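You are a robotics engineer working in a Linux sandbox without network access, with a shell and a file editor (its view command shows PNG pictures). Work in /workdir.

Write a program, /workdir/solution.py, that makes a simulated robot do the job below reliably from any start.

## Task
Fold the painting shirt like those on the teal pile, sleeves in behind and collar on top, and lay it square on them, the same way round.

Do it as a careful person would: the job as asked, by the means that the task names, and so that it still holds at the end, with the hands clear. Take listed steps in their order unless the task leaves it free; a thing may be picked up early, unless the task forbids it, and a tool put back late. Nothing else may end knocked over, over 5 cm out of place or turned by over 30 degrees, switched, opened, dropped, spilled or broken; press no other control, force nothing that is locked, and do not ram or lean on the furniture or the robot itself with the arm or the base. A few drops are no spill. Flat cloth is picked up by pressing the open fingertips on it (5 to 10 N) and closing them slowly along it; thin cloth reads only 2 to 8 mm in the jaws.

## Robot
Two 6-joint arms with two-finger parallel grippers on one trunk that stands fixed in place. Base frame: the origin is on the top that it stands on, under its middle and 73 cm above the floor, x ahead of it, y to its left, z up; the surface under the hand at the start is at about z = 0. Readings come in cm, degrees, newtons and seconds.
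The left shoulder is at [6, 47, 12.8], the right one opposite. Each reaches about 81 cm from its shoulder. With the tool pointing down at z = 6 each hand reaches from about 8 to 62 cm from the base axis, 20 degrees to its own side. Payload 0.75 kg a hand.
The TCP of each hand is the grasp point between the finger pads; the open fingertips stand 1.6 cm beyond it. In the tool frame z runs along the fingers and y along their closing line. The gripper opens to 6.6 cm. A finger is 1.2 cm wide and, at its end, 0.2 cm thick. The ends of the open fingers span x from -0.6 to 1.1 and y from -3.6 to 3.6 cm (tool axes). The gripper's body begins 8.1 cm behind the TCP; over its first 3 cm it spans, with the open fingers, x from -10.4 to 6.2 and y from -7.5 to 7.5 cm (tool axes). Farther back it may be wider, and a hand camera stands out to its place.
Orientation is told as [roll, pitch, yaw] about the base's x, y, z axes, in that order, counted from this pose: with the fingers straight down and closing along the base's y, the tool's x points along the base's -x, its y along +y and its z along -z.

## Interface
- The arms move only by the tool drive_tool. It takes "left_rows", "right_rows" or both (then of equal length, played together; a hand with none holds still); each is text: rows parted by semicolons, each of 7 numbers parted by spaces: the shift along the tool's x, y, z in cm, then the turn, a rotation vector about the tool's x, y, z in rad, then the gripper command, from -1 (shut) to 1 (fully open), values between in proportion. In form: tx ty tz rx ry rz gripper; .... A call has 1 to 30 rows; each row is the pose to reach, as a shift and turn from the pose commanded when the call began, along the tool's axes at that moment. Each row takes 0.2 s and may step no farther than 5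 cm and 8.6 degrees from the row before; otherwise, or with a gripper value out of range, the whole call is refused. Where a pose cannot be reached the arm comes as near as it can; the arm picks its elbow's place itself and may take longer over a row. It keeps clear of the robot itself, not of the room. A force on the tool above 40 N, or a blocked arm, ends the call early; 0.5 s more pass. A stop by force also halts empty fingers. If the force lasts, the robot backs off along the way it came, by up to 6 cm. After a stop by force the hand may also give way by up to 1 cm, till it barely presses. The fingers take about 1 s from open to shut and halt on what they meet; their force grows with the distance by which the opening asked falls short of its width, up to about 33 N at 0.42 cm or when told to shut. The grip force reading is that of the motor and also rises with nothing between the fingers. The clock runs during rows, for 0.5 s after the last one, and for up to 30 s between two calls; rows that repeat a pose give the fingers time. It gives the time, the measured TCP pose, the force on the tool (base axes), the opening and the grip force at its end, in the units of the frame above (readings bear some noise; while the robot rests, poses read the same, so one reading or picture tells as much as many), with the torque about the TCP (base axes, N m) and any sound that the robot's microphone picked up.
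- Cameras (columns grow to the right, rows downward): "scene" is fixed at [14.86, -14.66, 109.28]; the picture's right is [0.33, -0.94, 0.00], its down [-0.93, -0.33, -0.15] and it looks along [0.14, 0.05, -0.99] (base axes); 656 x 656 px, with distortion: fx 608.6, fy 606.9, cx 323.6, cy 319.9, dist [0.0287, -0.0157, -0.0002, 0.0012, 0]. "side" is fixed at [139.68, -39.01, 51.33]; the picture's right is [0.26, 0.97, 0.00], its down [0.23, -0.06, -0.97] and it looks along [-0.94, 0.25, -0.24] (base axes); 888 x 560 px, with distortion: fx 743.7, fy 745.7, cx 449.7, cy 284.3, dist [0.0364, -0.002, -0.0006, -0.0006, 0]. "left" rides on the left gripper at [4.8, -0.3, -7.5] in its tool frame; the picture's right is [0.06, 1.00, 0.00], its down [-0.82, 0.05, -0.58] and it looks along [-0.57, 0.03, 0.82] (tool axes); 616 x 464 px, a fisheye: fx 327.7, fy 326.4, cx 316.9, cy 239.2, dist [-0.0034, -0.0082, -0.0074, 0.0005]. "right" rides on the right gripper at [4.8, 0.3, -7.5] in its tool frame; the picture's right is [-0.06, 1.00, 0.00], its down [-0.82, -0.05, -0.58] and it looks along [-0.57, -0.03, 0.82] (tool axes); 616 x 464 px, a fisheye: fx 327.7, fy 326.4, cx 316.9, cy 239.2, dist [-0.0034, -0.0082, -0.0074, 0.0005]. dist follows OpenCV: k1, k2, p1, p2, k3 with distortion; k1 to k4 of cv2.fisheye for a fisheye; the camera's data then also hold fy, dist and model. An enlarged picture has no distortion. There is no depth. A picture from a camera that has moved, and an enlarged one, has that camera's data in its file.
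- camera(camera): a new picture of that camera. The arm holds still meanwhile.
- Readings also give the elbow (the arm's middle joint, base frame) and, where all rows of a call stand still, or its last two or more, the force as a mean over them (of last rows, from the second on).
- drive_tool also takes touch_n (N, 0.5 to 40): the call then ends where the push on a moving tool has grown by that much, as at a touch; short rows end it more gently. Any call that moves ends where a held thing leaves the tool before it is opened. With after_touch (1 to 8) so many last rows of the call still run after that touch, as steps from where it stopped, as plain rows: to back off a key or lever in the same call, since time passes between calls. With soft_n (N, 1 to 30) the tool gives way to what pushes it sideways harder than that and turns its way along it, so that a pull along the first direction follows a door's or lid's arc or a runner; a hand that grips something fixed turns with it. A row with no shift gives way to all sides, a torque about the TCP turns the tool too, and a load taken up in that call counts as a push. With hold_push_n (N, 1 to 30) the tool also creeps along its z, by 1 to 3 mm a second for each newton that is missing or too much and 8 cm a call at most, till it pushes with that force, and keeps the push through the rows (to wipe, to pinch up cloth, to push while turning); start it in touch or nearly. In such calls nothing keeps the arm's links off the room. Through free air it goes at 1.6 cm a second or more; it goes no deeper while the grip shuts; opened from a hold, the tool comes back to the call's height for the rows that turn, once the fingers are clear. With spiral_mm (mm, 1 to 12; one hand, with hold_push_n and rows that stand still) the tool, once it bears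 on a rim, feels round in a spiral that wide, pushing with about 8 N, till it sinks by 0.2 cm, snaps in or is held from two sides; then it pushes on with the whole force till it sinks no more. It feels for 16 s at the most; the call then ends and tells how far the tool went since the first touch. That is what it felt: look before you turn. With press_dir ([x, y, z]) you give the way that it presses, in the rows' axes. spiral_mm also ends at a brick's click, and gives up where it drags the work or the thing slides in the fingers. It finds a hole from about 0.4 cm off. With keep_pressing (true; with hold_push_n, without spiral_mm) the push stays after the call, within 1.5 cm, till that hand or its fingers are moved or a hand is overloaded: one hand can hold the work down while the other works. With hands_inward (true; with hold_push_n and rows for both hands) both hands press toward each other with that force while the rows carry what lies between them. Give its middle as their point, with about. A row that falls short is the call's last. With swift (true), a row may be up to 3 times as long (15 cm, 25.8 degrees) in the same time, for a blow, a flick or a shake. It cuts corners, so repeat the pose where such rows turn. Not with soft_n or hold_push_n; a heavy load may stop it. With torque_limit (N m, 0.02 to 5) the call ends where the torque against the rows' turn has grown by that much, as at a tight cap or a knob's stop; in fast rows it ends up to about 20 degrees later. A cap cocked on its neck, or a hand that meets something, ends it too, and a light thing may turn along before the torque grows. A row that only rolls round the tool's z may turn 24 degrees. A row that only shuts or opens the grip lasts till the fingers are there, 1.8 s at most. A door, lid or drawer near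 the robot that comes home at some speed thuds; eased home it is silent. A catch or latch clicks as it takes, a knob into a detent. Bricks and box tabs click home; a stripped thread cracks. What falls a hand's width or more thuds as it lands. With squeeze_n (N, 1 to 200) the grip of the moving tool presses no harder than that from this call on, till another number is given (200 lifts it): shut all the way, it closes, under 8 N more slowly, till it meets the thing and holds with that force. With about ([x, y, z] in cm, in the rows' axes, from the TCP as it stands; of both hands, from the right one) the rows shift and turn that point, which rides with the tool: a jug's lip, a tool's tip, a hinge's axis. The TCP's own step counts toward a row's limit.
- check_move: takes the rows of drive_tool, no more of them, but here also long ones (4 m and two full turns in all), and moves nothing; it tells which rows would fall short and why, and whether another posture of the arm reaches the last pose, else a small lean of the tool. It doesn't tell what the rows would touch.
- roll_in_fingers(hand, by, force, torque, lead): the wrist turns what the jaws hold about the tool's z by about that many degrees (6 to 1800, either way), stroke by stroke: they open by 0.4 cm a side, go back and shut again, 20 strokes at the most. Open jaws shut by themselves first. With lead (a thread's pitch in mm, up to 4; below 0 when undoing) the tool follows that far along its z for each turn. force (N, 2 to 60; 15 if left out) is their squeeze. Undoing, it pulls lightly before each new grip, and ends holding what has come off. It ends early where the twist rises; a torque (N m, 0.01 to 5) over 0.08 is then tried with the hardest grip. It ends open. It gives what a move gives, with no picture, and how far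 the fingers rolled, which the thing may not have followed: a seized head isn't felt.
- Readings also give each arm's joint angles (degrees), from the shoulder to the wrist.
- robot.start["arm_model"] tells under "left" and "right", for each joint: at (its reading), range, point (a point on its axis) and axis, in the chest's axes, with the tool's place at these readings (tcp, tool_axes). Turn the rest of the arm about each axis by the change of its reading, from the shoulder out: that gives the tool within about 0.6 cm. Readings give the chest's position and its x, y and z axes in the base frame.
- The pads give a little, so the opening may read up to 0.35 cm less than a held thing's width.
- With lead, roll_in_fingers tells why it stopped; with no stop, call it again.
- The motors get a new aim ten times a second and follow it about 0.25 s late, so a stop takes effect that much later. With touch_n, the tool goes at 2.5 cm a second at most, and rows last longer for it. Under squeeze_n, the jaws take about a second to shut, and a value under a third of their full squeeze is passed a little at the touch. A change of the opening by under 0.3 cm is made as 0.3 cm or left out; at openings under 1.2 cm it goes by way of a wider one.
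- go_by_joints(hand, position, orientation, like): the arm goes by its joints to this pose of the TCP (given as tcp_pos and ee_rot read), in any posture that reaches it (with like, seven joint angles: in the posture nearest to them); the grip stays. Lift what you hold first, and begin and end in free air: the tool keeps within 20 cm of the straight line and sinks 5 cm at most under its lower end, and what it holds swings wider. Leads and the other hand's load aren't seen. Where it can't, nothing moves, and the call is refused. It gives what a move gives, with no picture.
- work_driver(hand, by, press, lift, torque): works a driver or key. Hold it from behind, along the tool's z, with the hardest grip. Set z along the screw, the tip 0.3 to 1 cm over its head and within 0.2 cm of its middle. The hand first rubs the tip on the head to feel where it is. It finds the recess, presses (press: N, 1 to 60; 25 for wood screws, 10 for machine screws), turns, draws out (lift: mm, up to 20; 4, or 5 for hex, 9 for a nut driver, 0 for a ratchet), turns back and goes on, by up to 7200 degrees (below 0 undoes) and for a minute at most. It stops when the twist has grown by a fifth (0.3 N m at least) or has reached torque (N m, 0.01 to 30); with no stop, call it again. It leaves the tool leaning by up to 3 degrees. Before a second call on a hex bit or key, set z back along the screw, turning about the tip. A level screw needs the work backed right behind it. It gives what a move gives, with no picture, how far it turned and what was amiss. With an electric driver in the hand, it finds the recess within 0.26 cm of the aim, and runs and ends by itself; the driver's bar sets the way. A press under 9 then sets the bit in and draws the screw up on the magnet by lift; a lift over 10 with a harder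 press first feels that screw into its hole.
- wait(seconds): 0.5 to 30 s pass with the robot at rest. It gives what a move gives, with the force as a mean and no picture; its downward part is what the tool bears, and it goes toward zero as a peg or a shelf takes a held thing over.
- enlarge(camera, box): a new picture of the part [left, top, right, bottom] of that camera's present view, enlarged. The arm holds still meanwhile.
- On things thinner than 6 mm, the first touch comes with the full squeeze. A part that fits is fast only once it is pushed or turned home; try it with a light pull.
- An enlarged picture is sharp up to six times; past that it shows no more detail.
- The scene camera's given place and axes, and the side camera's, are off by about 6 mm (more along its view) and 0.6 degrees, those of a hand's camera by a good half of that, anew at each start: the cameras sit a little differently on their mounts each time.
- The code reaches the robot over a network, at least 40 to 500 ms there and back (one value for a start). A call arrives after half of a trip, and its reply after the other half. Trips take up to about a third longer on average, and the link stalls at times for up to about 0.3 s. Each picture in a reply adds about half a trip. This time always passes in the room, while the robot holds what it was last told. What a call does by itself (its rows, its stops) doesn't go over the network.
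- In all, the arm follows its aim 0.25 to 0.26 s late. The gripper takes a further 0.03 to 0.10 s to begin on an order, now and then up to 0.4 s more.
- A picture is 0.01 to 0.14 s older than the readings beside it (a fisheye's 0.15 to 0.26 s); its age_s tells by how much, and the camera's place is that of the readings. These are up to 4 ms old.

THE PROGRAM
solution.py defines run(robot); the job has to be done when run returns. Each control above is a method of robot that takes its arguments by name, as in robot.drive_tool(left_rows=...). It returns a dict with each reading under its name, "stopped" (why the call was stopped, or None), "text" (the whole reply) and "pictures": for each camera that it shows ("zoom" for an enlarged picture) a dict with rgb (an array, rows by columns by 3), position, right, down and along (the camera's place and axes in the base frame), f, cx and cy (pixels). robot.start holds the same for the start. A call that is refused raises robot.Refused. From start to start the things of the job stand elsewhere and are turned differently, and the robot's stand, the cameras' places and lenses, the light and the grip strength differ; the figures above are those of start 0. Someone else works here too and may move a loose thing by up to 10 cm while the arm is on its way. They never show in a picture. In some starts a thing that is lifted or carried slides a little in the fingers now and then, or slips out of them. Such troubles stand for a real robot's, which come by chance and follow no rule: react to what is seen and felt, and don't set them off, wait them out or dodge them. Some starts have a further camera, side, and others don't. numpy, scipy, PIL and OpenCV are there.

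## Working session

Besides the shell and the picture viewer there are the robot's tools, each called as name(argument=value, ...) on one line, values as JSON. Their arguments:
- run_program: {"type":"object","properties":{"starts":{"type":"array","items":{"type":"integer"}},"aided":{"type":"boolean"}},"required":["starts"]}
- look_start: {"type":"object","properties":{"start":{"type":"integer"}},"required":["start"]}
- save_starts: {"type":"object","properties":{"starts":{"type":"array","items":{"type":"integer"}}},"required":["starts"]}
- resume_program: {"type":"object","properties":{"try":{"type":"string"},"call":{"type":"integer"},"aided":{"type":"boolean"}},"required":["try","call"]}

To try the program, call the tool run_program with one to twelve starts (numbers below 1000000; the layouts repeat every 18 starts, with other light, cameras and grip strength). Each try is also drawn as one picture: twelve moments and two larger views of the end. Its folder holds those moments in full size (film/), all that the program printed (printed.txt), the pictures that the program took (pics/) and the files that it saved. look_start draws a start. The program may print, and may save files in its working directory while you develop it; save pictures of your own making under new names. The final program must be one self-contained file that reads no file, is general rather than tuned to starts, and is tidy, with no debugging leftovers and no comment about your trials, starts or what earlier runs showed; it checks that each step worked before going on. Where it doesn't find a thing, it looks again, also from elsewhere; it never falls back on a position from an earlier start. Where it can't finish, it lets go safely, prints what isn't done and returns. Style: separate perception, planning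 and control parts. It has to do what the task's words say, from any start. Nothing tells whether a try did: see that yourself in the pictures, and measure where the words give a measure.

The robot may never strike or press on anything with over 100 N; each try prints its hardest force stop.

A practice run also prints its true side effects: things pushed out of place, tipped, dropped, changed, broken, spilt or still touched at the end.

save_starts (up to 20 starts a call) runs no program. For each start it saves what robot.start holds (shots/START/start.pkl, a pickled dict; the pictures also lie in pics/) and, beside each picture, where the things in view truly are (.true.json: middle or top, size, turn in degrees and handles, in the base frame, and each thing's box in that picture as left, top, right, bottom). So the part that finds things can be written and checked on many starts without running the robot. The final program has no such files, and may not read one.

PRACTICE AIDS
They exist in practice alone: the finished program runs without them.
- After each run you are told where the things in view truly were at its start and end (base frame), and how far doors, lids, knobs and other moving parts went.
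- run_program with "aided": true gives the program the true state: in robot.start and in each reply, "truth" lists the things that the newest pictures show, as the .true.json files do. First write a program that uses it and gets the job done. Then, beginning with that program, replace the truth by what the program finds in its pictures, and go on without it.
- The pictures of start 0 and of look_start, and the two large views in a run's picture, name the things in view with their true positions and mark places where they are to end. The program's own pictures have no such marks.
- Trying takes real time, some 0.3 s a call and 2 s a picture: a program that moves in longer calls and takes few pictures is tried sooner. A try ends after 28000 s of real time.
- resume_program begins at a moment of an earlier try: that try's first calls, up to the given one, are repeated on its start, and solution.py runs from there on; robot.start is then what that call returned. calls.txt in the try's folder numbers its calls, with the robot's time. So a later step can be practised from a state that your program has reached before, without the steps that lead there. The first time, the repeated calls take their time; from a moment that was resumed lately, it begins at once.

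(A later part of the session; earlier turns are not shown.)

```bash
cd /workdir; for s in 0 1 2 3 4 5; do echo "### $s"; grep -v "drive #\|calib\|wrist shift\|^look\|^  File\|^    " runs/044_start$s/log.txt | cut -c1-150; done
```

```text
### 0
stack [34.0,47.7,14.9] true ['[33.0,46.5,11.0]', '[34.0,47.7,14.0]']
neck [28.9,33.8,-82.6] 0.42
OPEN [37.5,30.4,140.7] body 43.96 sleeves 3.58 beyond 4.55
== draw_apart #16 t36 real 43
  shift [0.25,-1.25]
  pinched l[37.1,16.6,0.3] want[36.8,17.0] o0.22
neck [41.6,1.3,176.4] 0.17
OPEN [38.6,18.8,-129.0] body 45.32 sleeves 1.85 beyond 0.53
== lay_out #28 t60 real 152
  clean 1 14.0
  clean -1 17.0
  shift [-0.25,-1.0]
  shift [0.5,-0.75]
  pinched l[36.4,15.8,0.3] want[35.7,16.0] o0.28 r[34.9,-9.2,-0.0] want[34.3,-9.1] o0.22
neck [9.4,-0.8,1.8] 0.19
OPEN [9.0,0.0,2.9] body 0.24 sleeves 0.67 beyond 0.00
== lay_out #45 t95 real 323
  clean 1 17.0
  clean -1 17.0
  shift [-0.5,-0.75]
  shift [0.25,-0.5]
  pinched l[14.8,13.7,0.7] want[15.1,14.4] o0.32 r[16.3,-14.5,-0.0] want[16.5,-14.3] o0.34
neck [4.2,1.1,-1.0] 0.18
OPEN [4.5,1.8,-0.7] body 0.00 sleeves 0.37 beyond 0.00
== fold_side #62 t136 real 490
  shift [-0.0,-1.5]
  shift [1.75,-0.75]
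  pinched l[17.8,22.1,0.5] want[17.6,22.2] o0.26 r[44.5,16.8,0.3] want[44.3,15.3] o0.28
== fold_side #76 t165 real 587
  shift [0.75,-1.0]
  shift [0.5,-1.0]
  pinched r[17.3,-19.7,0.0] want[17.2,-19.4] o0.30 l[44.5,-13.5,1.1] want[44.3,-12.3] o0.20
Traceback (most recent call last):
<run_path>.Setback: stopped in row 11 (left hand): the held thing left the tool; the commanded pose is now the measured one

END #89 real 638
### 1
stack [31.8,48.2,-7.0] true ['[29.8,48.5,-11.0]', '[30.8,48.1,-8.0]']
neck [24.8,21.5,37.8] 0.45
OPEN [23.3,7.8,80.3] body 62.66 sleeves 2.92 beyond 0.00
== draw_apart #16 t33 real 45
  shift [-2.0,-0.5]
  pinched l[35.6,17.9,0.3] want[35.6,18.3] o0.33
neck [40.9,-0.3,173.6] 0.19
OPEN [40.1,18.1,-131.5] body 41.61 sleeves 1.74 beyond 0.20
== lay_out #28 t53 real 153
  clean 1 13.0
  clean -1 17.0
  shift [-1.25,-1.25]
  shift [-1.25,-1.25]
  pinched l[36.3,14.6,0.4] want[35.5,14.7] o0.36 r[34.0,-9.2,0.2] want[33.6,-9.1] o0.27
== let_go #45 t77 real 291
neck [28.0,10.8,-12.9] 0.38
OPEN [39.9,20.3,-85.6] body 19.61 sleeves 1.70 beyond 0.00
== draw_apart #51 t88 real 350
  shift [-1.75,-1.5]
  pinched r[32.2,-16.5,0.5] want[32.1,-16.6] o0.36
neck [18.3,-10.6,-1.6] 0.36
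OPEN [29.7,1.5,-74.9] body 14.00 sleeves 1.52 beyond 0.29
== draw_apart #63 t104 real 429
  shift [-2.0,-0.25]
  pinched r[26.1,-39.2,0.3] want[26.7,-39.0] o0.21
neck [44.6,-45.9,128.4] 0.26
OPEN [11.5,-54.5,41.0] body 1.98 sleeves 1.57 beyond 0.00
== lay_out #75 t119 real 488
  clean 1 7.5
  clean -1 11.0
== let_go #75 t119 real 488
Traceback (most recent call last):
<run_path>.Setback: the shirt doesn't lie open

END #76 real 489
### 2
stack [30.5,41.4,-10.8] true ['[30.0,43.3,-15.0]', '[31.0,43.1,-12.0]']
neck [22.8,9.3,-139.2] 0.44
OPEN [26.4,22.8,-120.5] body 60.78 sleeves 2.10 beyond 0.00
== draw_apart #16 t33 real 50
  shift [-0.75,0.75]
  pinched r[21.7,-2.7,0.1] want[21.5,-2.7] o0.24
neck [32.3,-2.0,-158.7] 0.19
OPEN [35.0,-17.9,139.8] body 40.47 sleeves 2.12 beyond 0.19
== lay_out #28 t51 real 136
  clean 1 17.0
  clean -1 17.0
  shift [-0.5,0.75]
  shift [-0.75,0.25]
  pinched l[21.2,8.4,0.1] want[20.9,8.4] o0.22 r[29.4,-17.6,0.3] want[29.0,-17.6] o0.38
neck [5.4,-1.2,-0.1] 0.19
OPEN [3.3,3.3,-16.0] body 3.92 sleeves 0.60 beyond 0.02
== lay_out #45 t84 real 321
  clean 1 17.0
  clean -1 12.5
  shift [-0.75,-0.25]
  shift [0.5,0.75]
  pinched l[11.9,13.2,0.5] want[12.3,13.4] o0.28 r[10.5,-11.3,0.7] want[10.8,-11.8] o0.27
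neck [10.6,-0.0,3.1] 0.17
OPEN [10.0,0.2,6.1] body 1.36 sleeves 0.71 beyond 0.00
== lay_out #62 t123 real 496
  clean 1 17.0
  clean -1 17.0
  shift [-0.5,-0.25]
  shift [-0.75,0.75]
  pinched l[15.5,15.3,0.3] want[15.8,15.6] o0.29 r[18.1,-13.3,0.0] want[18.4,-13.5] o0.24
neck [4.8,-0.2,-1.7] 0.18
OPEN [5.1,0.1,-1.2] body 0.00 sleeves 0.55 beyond 0.00
== fold_side #79 t165 real 655
  shift [-0.0,0.75]
  shift [0.25,0.25]
  pinched l[17.4,21.5,0.1] want[17.3,21.4] o0.27 r[44.9,14.9,0.7] want[44.5,13.6] o0.32
== fold_side #93 t186 real 740
  GO stopped left [29.0,56.0,31.0] stopped (right hand): the arm was blocked; the commanded pose is now the measured one
  shift [-1.0,0.75]
  shift [2.25,-1.0]
  pinched r[15.7,-18.7,0.2] want[15.5,-18.9] o0.28 l[45.5,-15.8,0.9] want[44.7,-15.0] o0.21
Traceback (most recent call last):
<run_path>.Setback: the way is out of reach

END #121 real 860
### 3
stack [38.9,34.7,-6.0] true ['[38.3,35.2,-9.0]', '[39.3,34.9,-6.0]']
neck [27.4,26.2,-118.8] 0.39
OPEN [24.9,24.5,106.9] body 44.66 sleeves 2.79 beyond 7.96
== draw_apart #16 t34 real 39
  shift [0.75,-0.25]
  pinched r[27.9,9.1,0.4] want[27.3,9.1] o0.41
neck [37.6,-0.2,170.9] 0.25
OPEN [33.7,18.7,-121.4] body 46.84 sleeves 2.09 beyond 0.07
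== lay_out #28 t53 real 125
  clean 1 7.5
  clean -1 17.0
  shift [-0.25,1.0]
  shift [0.75,0.25]
  pinched l[33.4,14.3,0.2] want[32.5,14.6] o0.37 r[34.5,-5.0,0.4] want[33.6,-4.9] o0.48
neck [11.3,-4.0,14.0] 0.21
OPEN [9.9,-1.4,11.4] body 1.70 sleeves 1.02 beyond 0.00
== lay_out #45 t89 real 325
  clean 1 17.0
  clean -1 10.0
  shift [-0.0,-0.75]
  shift [0.25,-0.0]
  pinched l[13.9,11.1,0.4] want[14.1,11.7] o0.27 r[16.6,-10.3,0.3] want[16.7,-10.3] o0.31
neck [10.3,-3.5,6.0] 0.14
OPEN [10.5,-2.4,7.0] body 0.04 sleeves 1.01 beyond 0.00
== lay_out #62 t122 real 459
  clean 1 17.0
  clean -1 13.0
  shift [-0.0,-1.0]
  shift [0.5,-0.0]
  pinched l[15.1,11.5,0.3] want[15.4,12.2] o0.34 r[16.7,-12.8,0.2] want[16.9,-12.8] o0.24
neck [9.2,-3.0,4.5] 0.17
OPEN [9.5,-2.3,3.6] body 0.12 sleeves 0.89 beyond 0.00
== lay_out #79 t164 real 604
  clean 1 17.0
  clean -1 17.0
  shift [-0.0,-0.75]
  shift [0.25,0.25]
  pinched l[15.1,11.4,0.3] want[15.4,12.1] o0.31 r[17.2,-15.9,0.2] want[17.3,-16.0] o0.34
Traceback (most recent call last):
<run_path>.Setback: the shirt doesn't lie open

END #93 real 741
### 4
stack [31.2,37.8,-1.1] true ['[30.0,38.3,-5.0]', '[31.0,38.4,-2.0]']
neck [15.1,13.0,32.4] 0.44
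OPEN [41.4,16.2,-175.3] body 64.84 sleeves 2.37 beyond 0.00
== draw_apart #16 t33 real 37
  shift [0.5,-1.25]
  pinched r[25.7,8.5,0.3] want[25.3,8.6] o0.27
neck [36.6,1.4,-179.4] 0.21
OPEN [37.5,-17.0,131.7] body 45.89 sleeves 2.38 beyond 0.16
== lay_out #28 t50 real 129
  clean 1 7.5
  clean -1 17.0
  shift [-0.5,-0.5]
  shift [0.25,-0.25]
== let_go #37 t62 real 163
neck [36.6,1.5,179.6] 0.33
OPEN [35.5,-16.6,126.8] body 45.65 sleeves 2.78 beyond 0.00
== draw_apart #42 t70 real 203
  shift [-0.0,-1.0]
  pinched r[30.1,-17.1,0.3] want[29.7,-16.8] o0.51
neck [38.6,-19.6,174.7] 0.25
OPEN [33.9,-37.2,113.3] body 43.32 sleeves 2.68 beyond 0.11
== lay_out #54 t86 real 284
  clean 1 8.5
  clean -1 17.0
  shift [-0.75,-0.25]
  shift [-0.0,-0.25]
  pinched l[32.8,-5.4,0.2] want[32.1,-5.1] o0.43 r[35.0,-25.1,0.2] want[34.2,-25.0] o0.27
neck [12.1,-1.2,11.6] 0.19
OPEN [11.5,-0.2,9.9] body 5.62 sleeves 0.67 beyond 0.00
== lay_out #71 t117 real 424
  clean 1 17.0
  clean -1 15.5
  shift [-1.25,0.5]
  shift [-0.0,-0.5]
  pinched l[15.4,13.8,0.1] want[15.9,14.1] o0.31 r[21.3,-11.3,0.2] want[21.4,-11.2] o0.43
== let_go #88 t143 real 524
Traceback (most recent call last):
<run_path>.Setback: the shirt doesn't lie open

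END #91 real 552
### 5
stack [28.2,35.2,-9.1] true ['[27.5,35.0,-13.0]', '[28.5,34.7,-10.0]']
neck [25.3,5.1,35.9] 0.43
OPEN [29.8,-11.6,79.6] body 64.91 sleeves 2.35 beyond 0.00
== draw_apart #16 t36 real 43
  shift [0.25,-0.75]
  pinched r[36.5,1.0,0.0] want[35.9,1.2] o0.42
neck [40.7,-3.8,167.7] 0.24
OPEN [38.7,13.9,-135.7] body 51.01 sleeves 2.17 beyond 0.90
== lay_out #28 t57 real 128
  clean 1 7.5
  clean -1 17.0
  shift [-0.0,-2.0]
  shift [0.5,-0.5]
  pinched l[36.7,10.4,0.7] want[35.8,10.7] o0.42 r[36.8,-8.5,0.3] want[36.2,-8.3] o0.61
neck [10.4,-2.2,8.1] 0.20
OPEN [10.2,-1.3,7.5] body 2.79 sleeves 0.76 beyond 0.00
== lay_out #45 t92 real 320
  clean 1 17.0
  clean -1 17.0
  shift [-0.5,-0.75]
  shift [1.0,-0.75]
  pinched l[14.8,13.0,1.1] want[15.1,13.4] o0.27 r[20.2,-13.8,0.1] want[20.3,-13.7] o0.38
neck [3.9,-1.3,-2.0] 0.17
OPEN [4.3,-0.9,0.8] body 0.00 sleeves 0.29 beyond 0.00
== fold_side #62 t133 real 484
  shift [-0.25,-1.75]
  shift [-0.0,-0.0]
  pinched l[15.8,20.1,0.6] want[15.7,20.3] o0.27 r[43.2,15.3,0.8] want[43.2,14.0] o0.27
== fold_side #79 t160 real 587
  GO stopped left [29.0,56.0,31.0] stopped (right hand): the arm was blocked; the commanded pose is now the measured one
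  shift [0.5,-0.75]
  shift [-0.0,-2.5]
== let_go #96 t187 real 634
== fold_side #98 t190 real 651
  shift [0.5,-0.75]
  shift [0.25,-2.0]
== let_go #110 t209 real 693
== fold_side #112 t212 real 710
  shift [0.75,-1.0]
  shift [0.75,-2.25]
== let_go #124 t231 real 744
Traceback (most recent call last):
<run_path>.Setback: the jaws take no cloth

END #126 real 761
```

```bash
cd /workdir; ls runs/044_start0 | head -50; python3 dev/b.py 044 draw_apart 0
```

```text
calls.txt
film
film.png
log.txt
pics
printed.txt
solution.py
v015_.png
v016_.png
v028_draw_apart.png
v045_lay_out.png
v062_lay_out.png
v063_fold_side.png
v079_fold_side.png
w019_draw_apart.png
w032_lay_out.png
w033_lay_out.png
w049_lay_out.png
w050_lay_out.png
w067_fold_side.png
w068_fold_side.png
w083_fold_side.png
w084_fold_side.png
```

View /workdir/dev/m1.png

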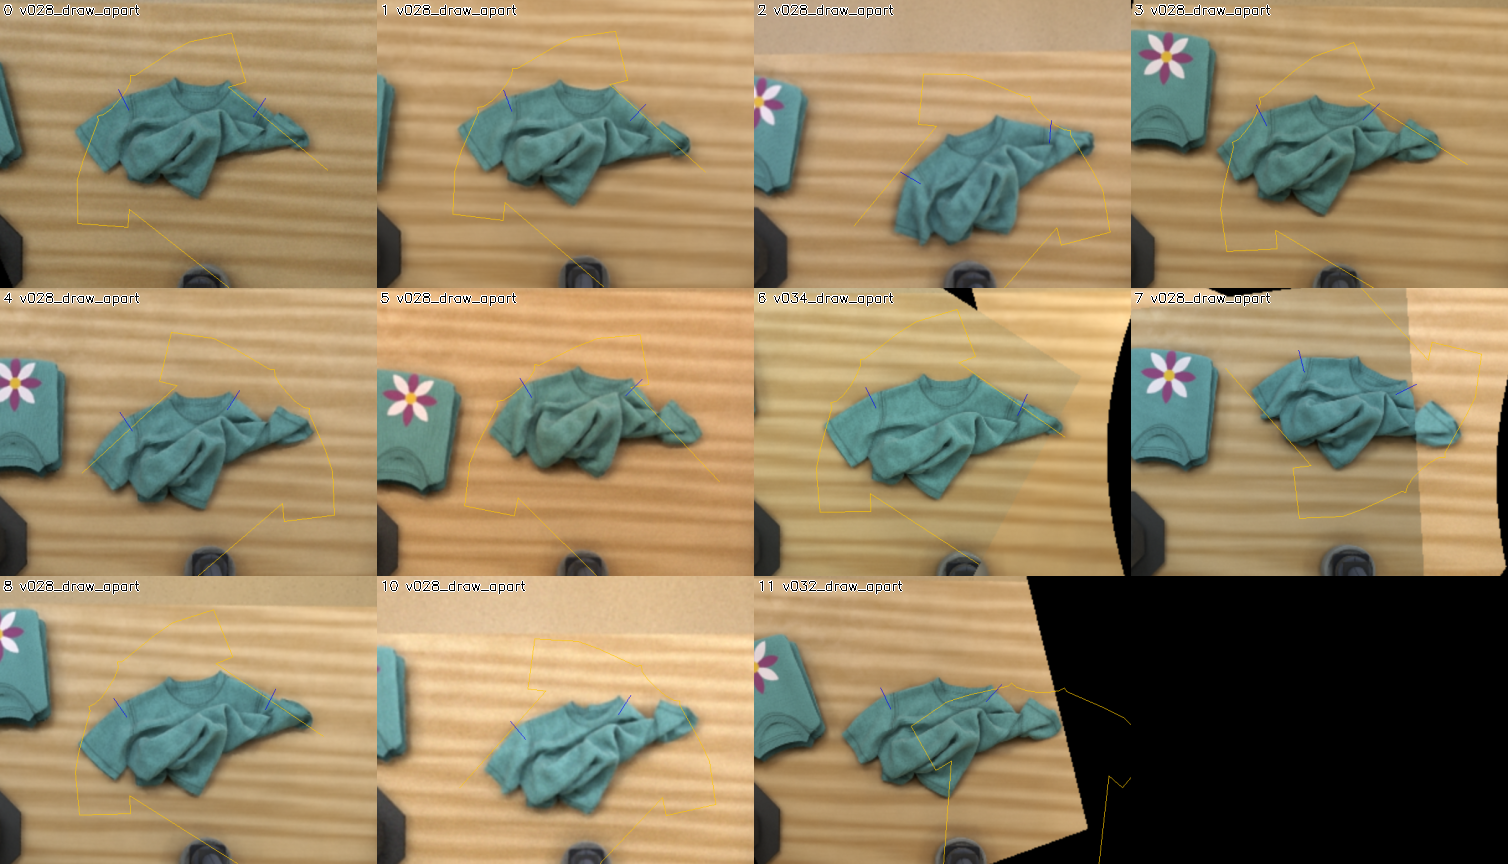

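```bash
cd /workdir; for s in 6 7 8 9 10 11; do echo "### $s"; grep -v "drive #\|calib\|wrist shift\|^look\|^  File\|^    " runs/044_start$s/log.txt | cut -c1-150; cat runs/044_start$s/printed.txt | cut -c1-200; done
```

```text
### 6
stack [40.4,51.6,10.1] true ['[39.9,51.0,6.0]', '[41.0,52.1,9.0]']
neck [19.1,25.2,14.6] 0.45
OPEN [-13.8,84.9,-83.2] body 1.61 sleeves 7.66 beyond 9.54
== lay_out #16 t35 real 48
  clean 1 9.0
  clean -1 7.5
== let_go #16 t35 real 48
neck [19.1,25.2,14.8] 0.45
OPEN [-11.7,86.0,-82.5] body 2.82 sleeves 7.22 beyond 9.54
== lay_out #18 t38 real 52
  clean 1 9.0
  clean -1 7.5
== let_go #18 t38 real 52
neck [19.1,25.2,14.8] 0.45
OPEN [-22.5,85.5,-73.7] body 0.69 sleeves 7.40 beyond 9.54
== lay_out #20 t39 real 54
  clean 1 7.5
  clean -1 7.5
== let_go #20 t39 real 54
neck [19.1,25.2,14.8] 0.45
OPEN [27.6,13.7,107.7] body 55.31 sleeves 3.16 beyond 0.00
== draw_apart #22 t41 real 57
  shift [-0.0,-1.75]
  pinched l[27.3,17.5,0.1] want[27.4,18.0] o0.23
neck [40.2,2.8,-179.5] 0.17
OPEN [39.0,23.4,-124.1] body 39.25 sleeves 1.75 beyond 0.06
== lay_out #38 t69 real 173
  clean 1 17.0
  clean -1 17.0
  shift [-0.0,-0.75]
  shift [-0.0,-1.25]
  pinched l[34.3,17.1,0.1] want[33.7,17.3] o0.39 r[32.9,-11.3,0.3] want[32.2,-11.3] o0.43
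Traceback (most recent call last):
<run_path>.Setback: the shirt doesn't lie open

END #52 real 344
Spreading anew: the right hand can't reach [20.9 35.9  0. ]
Spreading anew: the right hand can't reach [21.1 35.9  0. ]
Spreading anew: the right hand can't reach [20.4 35.5  0. ]
EXC Setback("the shirt doesn't lie open")
### 7
stack [32.9,34.2,-6.4] true ['[31.5,36.2,-11.0]', '[32.5,35.8,-8.0]']
neck [27.6,7.1,14.5] 0.45
OPEN [33.4,8.3,-23.5] body 48.31 sleeves 2.28 beyond 3.23
== draw_apart #16 t35 real 41
  shift [-1.75,1.0]
  pinched r[36.3,-0.7,0.4] want[36.0,-0.4] o0.34
neck [41.6,-8.4,153.3] 0.24
OPEN [20.2,-17.5,42.0] body 46.66 sleeves 2.01 beyond 0.00
== lay_out #32 t57 real 127
  clean 1 7.5
  clean -1 17.0
  shift [-0.75,2.0]
  shift [-1.5,0.75]
  pinched l[41.9,6.5,0.2] want[40.9,6.9] o0.31 r[36.8,-11.8,0.4] want[36.4,-11.5] o0.26
== let_go #49 t83 real 283
Traceback (most recent call last):
<run_path>.Setback: the way is out of reach

During handling of the above exception, another exception occurred:

Traceback (most recent call last):
<run_path>.Setback: stopped in row 10 (right hand): the held thing left the tool; the commanded pose is now the measured one

END #50 real 304
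Spreading anew: the way is out of reach
EXC Setback('stopped in row 10 (right hand): the held thing left the tool; the commanded pose is now the measured one')
### 8
stack [38.3,41.0,4.6] true ['[37.1,40.1,1.0]', '[38.3,40.7,4.0]']
neck [16.2,15.5,38.6] 0.44
OPEN [12.5,-2.3,79.2] body 65.16 sleeves 3.22 beyond 0.00
== draw_apart #16 t33 real 48
  shift [-0.0,-0.75]
  pinched l[27.1,11.7,0.2] want[26.9,12.2] o0.23
neck [37.8,2.7,-173.5] 0.13
OPEN [36.1,21.1,-123.1] body 40.96 sleeves 1.57 beyond 0.17
== lay_out #28 t53 real 155
  clean 1 17.0
  clean -1 17.0
  shift [0.5,-1.25]
  shift [-0.25,-0.25]
  pinched l[30.1,16.2,0.2] want[29.4,16.3] o0.44 r[31.4,-11.6,0.2] want[31.0,-11.7] o0.47
neck [5.3,0.5,-4.5] 0.24
OPEN [5.2,0.8,-2.6] body 0.00 sleeves 0.19 beyond 0.00
== fold_side #45 t84 real 323
  shift [0.25,-0.5]
  shift [1.25,1.0]
  pinched l[17.3,22.6,0.2] want[17.1,22.7] o0.26 r[45.2,14.3,1.5] want[45.1,13.4] o0.31
== fold_side #59 t105 real 421
Traceback (most recent call last):
Refused: it found no way there; nothing moved

The above exception was the direct cause of the following exception:

Traceback (most recent call last):
<run_path>.Setback: it found no way there; nothing moved

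END #63 real 440
EXC Setback('it found no way there; nothing moved')
### 9
stack [39.2,50.3,-22.6] true ['[38.0,50.5,-27.0]', '[38.9,50.9,-24.0]']
neck [27.5,34.7,-87.2] 0.32
OPEN [8.9,64.9,-167.6] body 0.00 sleeves 9.13 beyond 10.39
== lay_out #16 t36 real 55
  clean 1 9.0
  clean -1 9.0
== let_go #16 t36 real 55
neck [27.6,34.7,-87.4] 0.31
OPEN [11.1,53.1,141.0] body 0.00 sleeves 3.79 beyond 10.40
== lay_out #18 t38 real 58
  clean 1 9.0
  clean -1 9.0
== let_go #18 t38 real 58
neck [27.5,34.7,-87.3] 0.31
OPEN [13.6,64.4,-168.3] body 0.06 sleeves 8.87 beyond 10.39
== lay_out #20 t40 real 61
  clean 1 10.0
  clean -1 9.0
== let_go #20 t40 real 61
neck [27.6,34.7,-87.1] 0.32
OPEN [9.2,63.5,-169.6] body 0.00 sleeves 8.81 beyond 10.38
== lay_out #22 t42 real 64
  clean 1 9.5
  clean -1 10.5
== let_go #22 t42 real 64
neck [27.7,34.7,-87.5] 0.32
OPEN [0.3,47.1,8.5] body 55.58 sleeves 6.30 beyond 9.48
== draw_apart #24 t43 real 67
  shift [-1.25,-0.75]
  pinched l[33.4,17.3,0.3] want[33.4,17.6] o0.49
Traceback (most recent call last):
<run_path>.Setback: the shirt doesn't lie open

END #34 real 174
Spreading anew: the right hand can't reach [20.  32.8  0. ]
Spreading anew: the right hand can't reach [20.  32.8  0. ]
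Spreading anew: the right hand can't reach [20.  32.8  0. ]
Spreading anew: the right hand can't reach [19.8 31.3  0. ]
EXC Setback("the shirt doesn't lie open")
### 10
stack [31.5,44.6,2.6] true ['[31.5,45.6,-1.0]', '[32.5,46.0,2.0]']
neck [11.0,8.8,12.5] 0.46
OPEN [38.9,10.1,178.2] body 64.47 sleeves 2.09 beyond 0.00
== draw_apart #16 t34 real 54
  shift [1.25,-0.25]
  pinched r[19.3,1.4,0.0] want[18.9,1.4] o0.27
neck [32.7,-1.6,-174.5] 0.24
OPEN [36.3,-15.3,137.4] body 44.35 sleeves 2.14 beyond 0.00
== lay_out #28 t54 real 147
  clean 1 7.5
  clean -1 17.0
  shift [0.75,-0.25]
  shift [1.0,0.25]
  pinched l[25.6,11.9,0.3] want[25.0,11.9] o0.32 r[30.8,-6.7,0.2] want[29.9,-6.8] o0.45
neck [9.6,-0.7,6.8] 0.22
OPEN [9.1,-0.0,7.0] body 3.71 sleeves 0.92 beyond 0.00
== lay_out #45 t92 real 362
  clean 1 17.0
  clean -1 16.0
  shift [0.5,-0.5]
  shift [0.75,-0.25]
  pinched l[14.8,14.1,0.2] want[15.1,14.5] o0.39 r[18.7,-11.4,0.1] want[18.8,-11.3] o0.28
neck [5.3,-0.4,2.3] 0.25
OPEN [5.3,0.1,2.5] body 0.20 sleeves 0.39 beyond 0.00
== fold_side #62 t127 real 507
  shift [1.25,-0.25]
  shift [0.75,1.0]
== let_go #72 t141 real 547
== fold_side #74 t145 real 568
  shift [1.0,-0.5]
  shift [0.5,0.75]
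  pinched l[16.7,21.5,0.0] want[16.4,21.7] o0.32 r[43.7,17.1,0.6] want[43.7,15.8] o0.21
Traceback (most recent call last):
<run_path>.Setback: stopped in row 5 (right hand): the held thing left the tool; the commanded pose is now the measured one

END #87 real 616
EXC Setback('stopped in row 5 (right hand): the held thing left the tool; the commanded pose is now the measured one')
### 11
stack [32.4,38.5,20.2] true ['[31.2,38.5,17.0]', '[32.1,39.4,20.0]']
neck [16.0,14.6,22.5] 0.46
OPEN [13.2,49.9,89.5] body 0.00 sleeves 4.01 beyond 9.23
== lay_out #16 t38 real 45
  clean 1 8.5
  clean -1 9.0
== let_go #16 t38 real 45
neck [16.0,14.6,22.2] 0.47
OPEN [-1.2,38.1,82.2] body 0.01 sleeves 6.54 beyond 9.22
== lay_out #18 t41 real 48
  clean 1 7.5
  clean -1 7.5
== let_go #18 t41 real 48
neck [16.0,14.6,22.3] 0.46
OPEN [1.2,2.8,-51.6] body 59.97 sleeves 6.62 beyond 7.83
== draw_apart #20 t43 real 51
  shift [-0.5,0.25]
  pinched r[25.3,8.6,0.2] want[25.1,8.6] o0.46
neck [36.5,-0.4,172.3] 0.21
OPEN [35.8,-15.4,174.7] body 45.97 sleeves 2.99 beyond 7.49
== lay_out #32 t64 real 143
  clean 1 7.5
  clean -1 17.0
  shift [-0.0,1.0]
  shift [-0.25,0.25]
  pinched l[32.0,14.0,0.1] want[31.1,14.4] o0.34 r[33.0,-4.7,0.5] want[32.6,-4.9] o0.27
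neck [10.4,-3.0,8.0] 0.22
OPEN [9.9,-1.5,3.7] body 6.65 sleeves 1.00 beyond 0.00
== lay_out #49 t105 real 351
  clean 1 17.0
  clean -1 15.5
  shift [-0.0,-0.25]
  shift [-0.25,0.25]
  pinched l[14.5,11.9,0.1] want[15.0,12.3] o0.26 r[18.8,-13.8,0.2] want[19.0,-13.9] o0.44
Traceback (most recent call last):
<run_path>.Setback: the shirt doesn't lie open

END #63 real 490
Spreading anew: the right hand can't reach [19.  27.8  0. ]
Spreading anew: the right hand can't reach [15.7 24.5  0. ]
EXC Setback("the shirt doesn't lie open")
```

```bash
cd /workdir; C=6 S=0.45 B=-4,56,-34,36 python3 dev/b.py 044 lay_out 99
```

```text
(no output)
```

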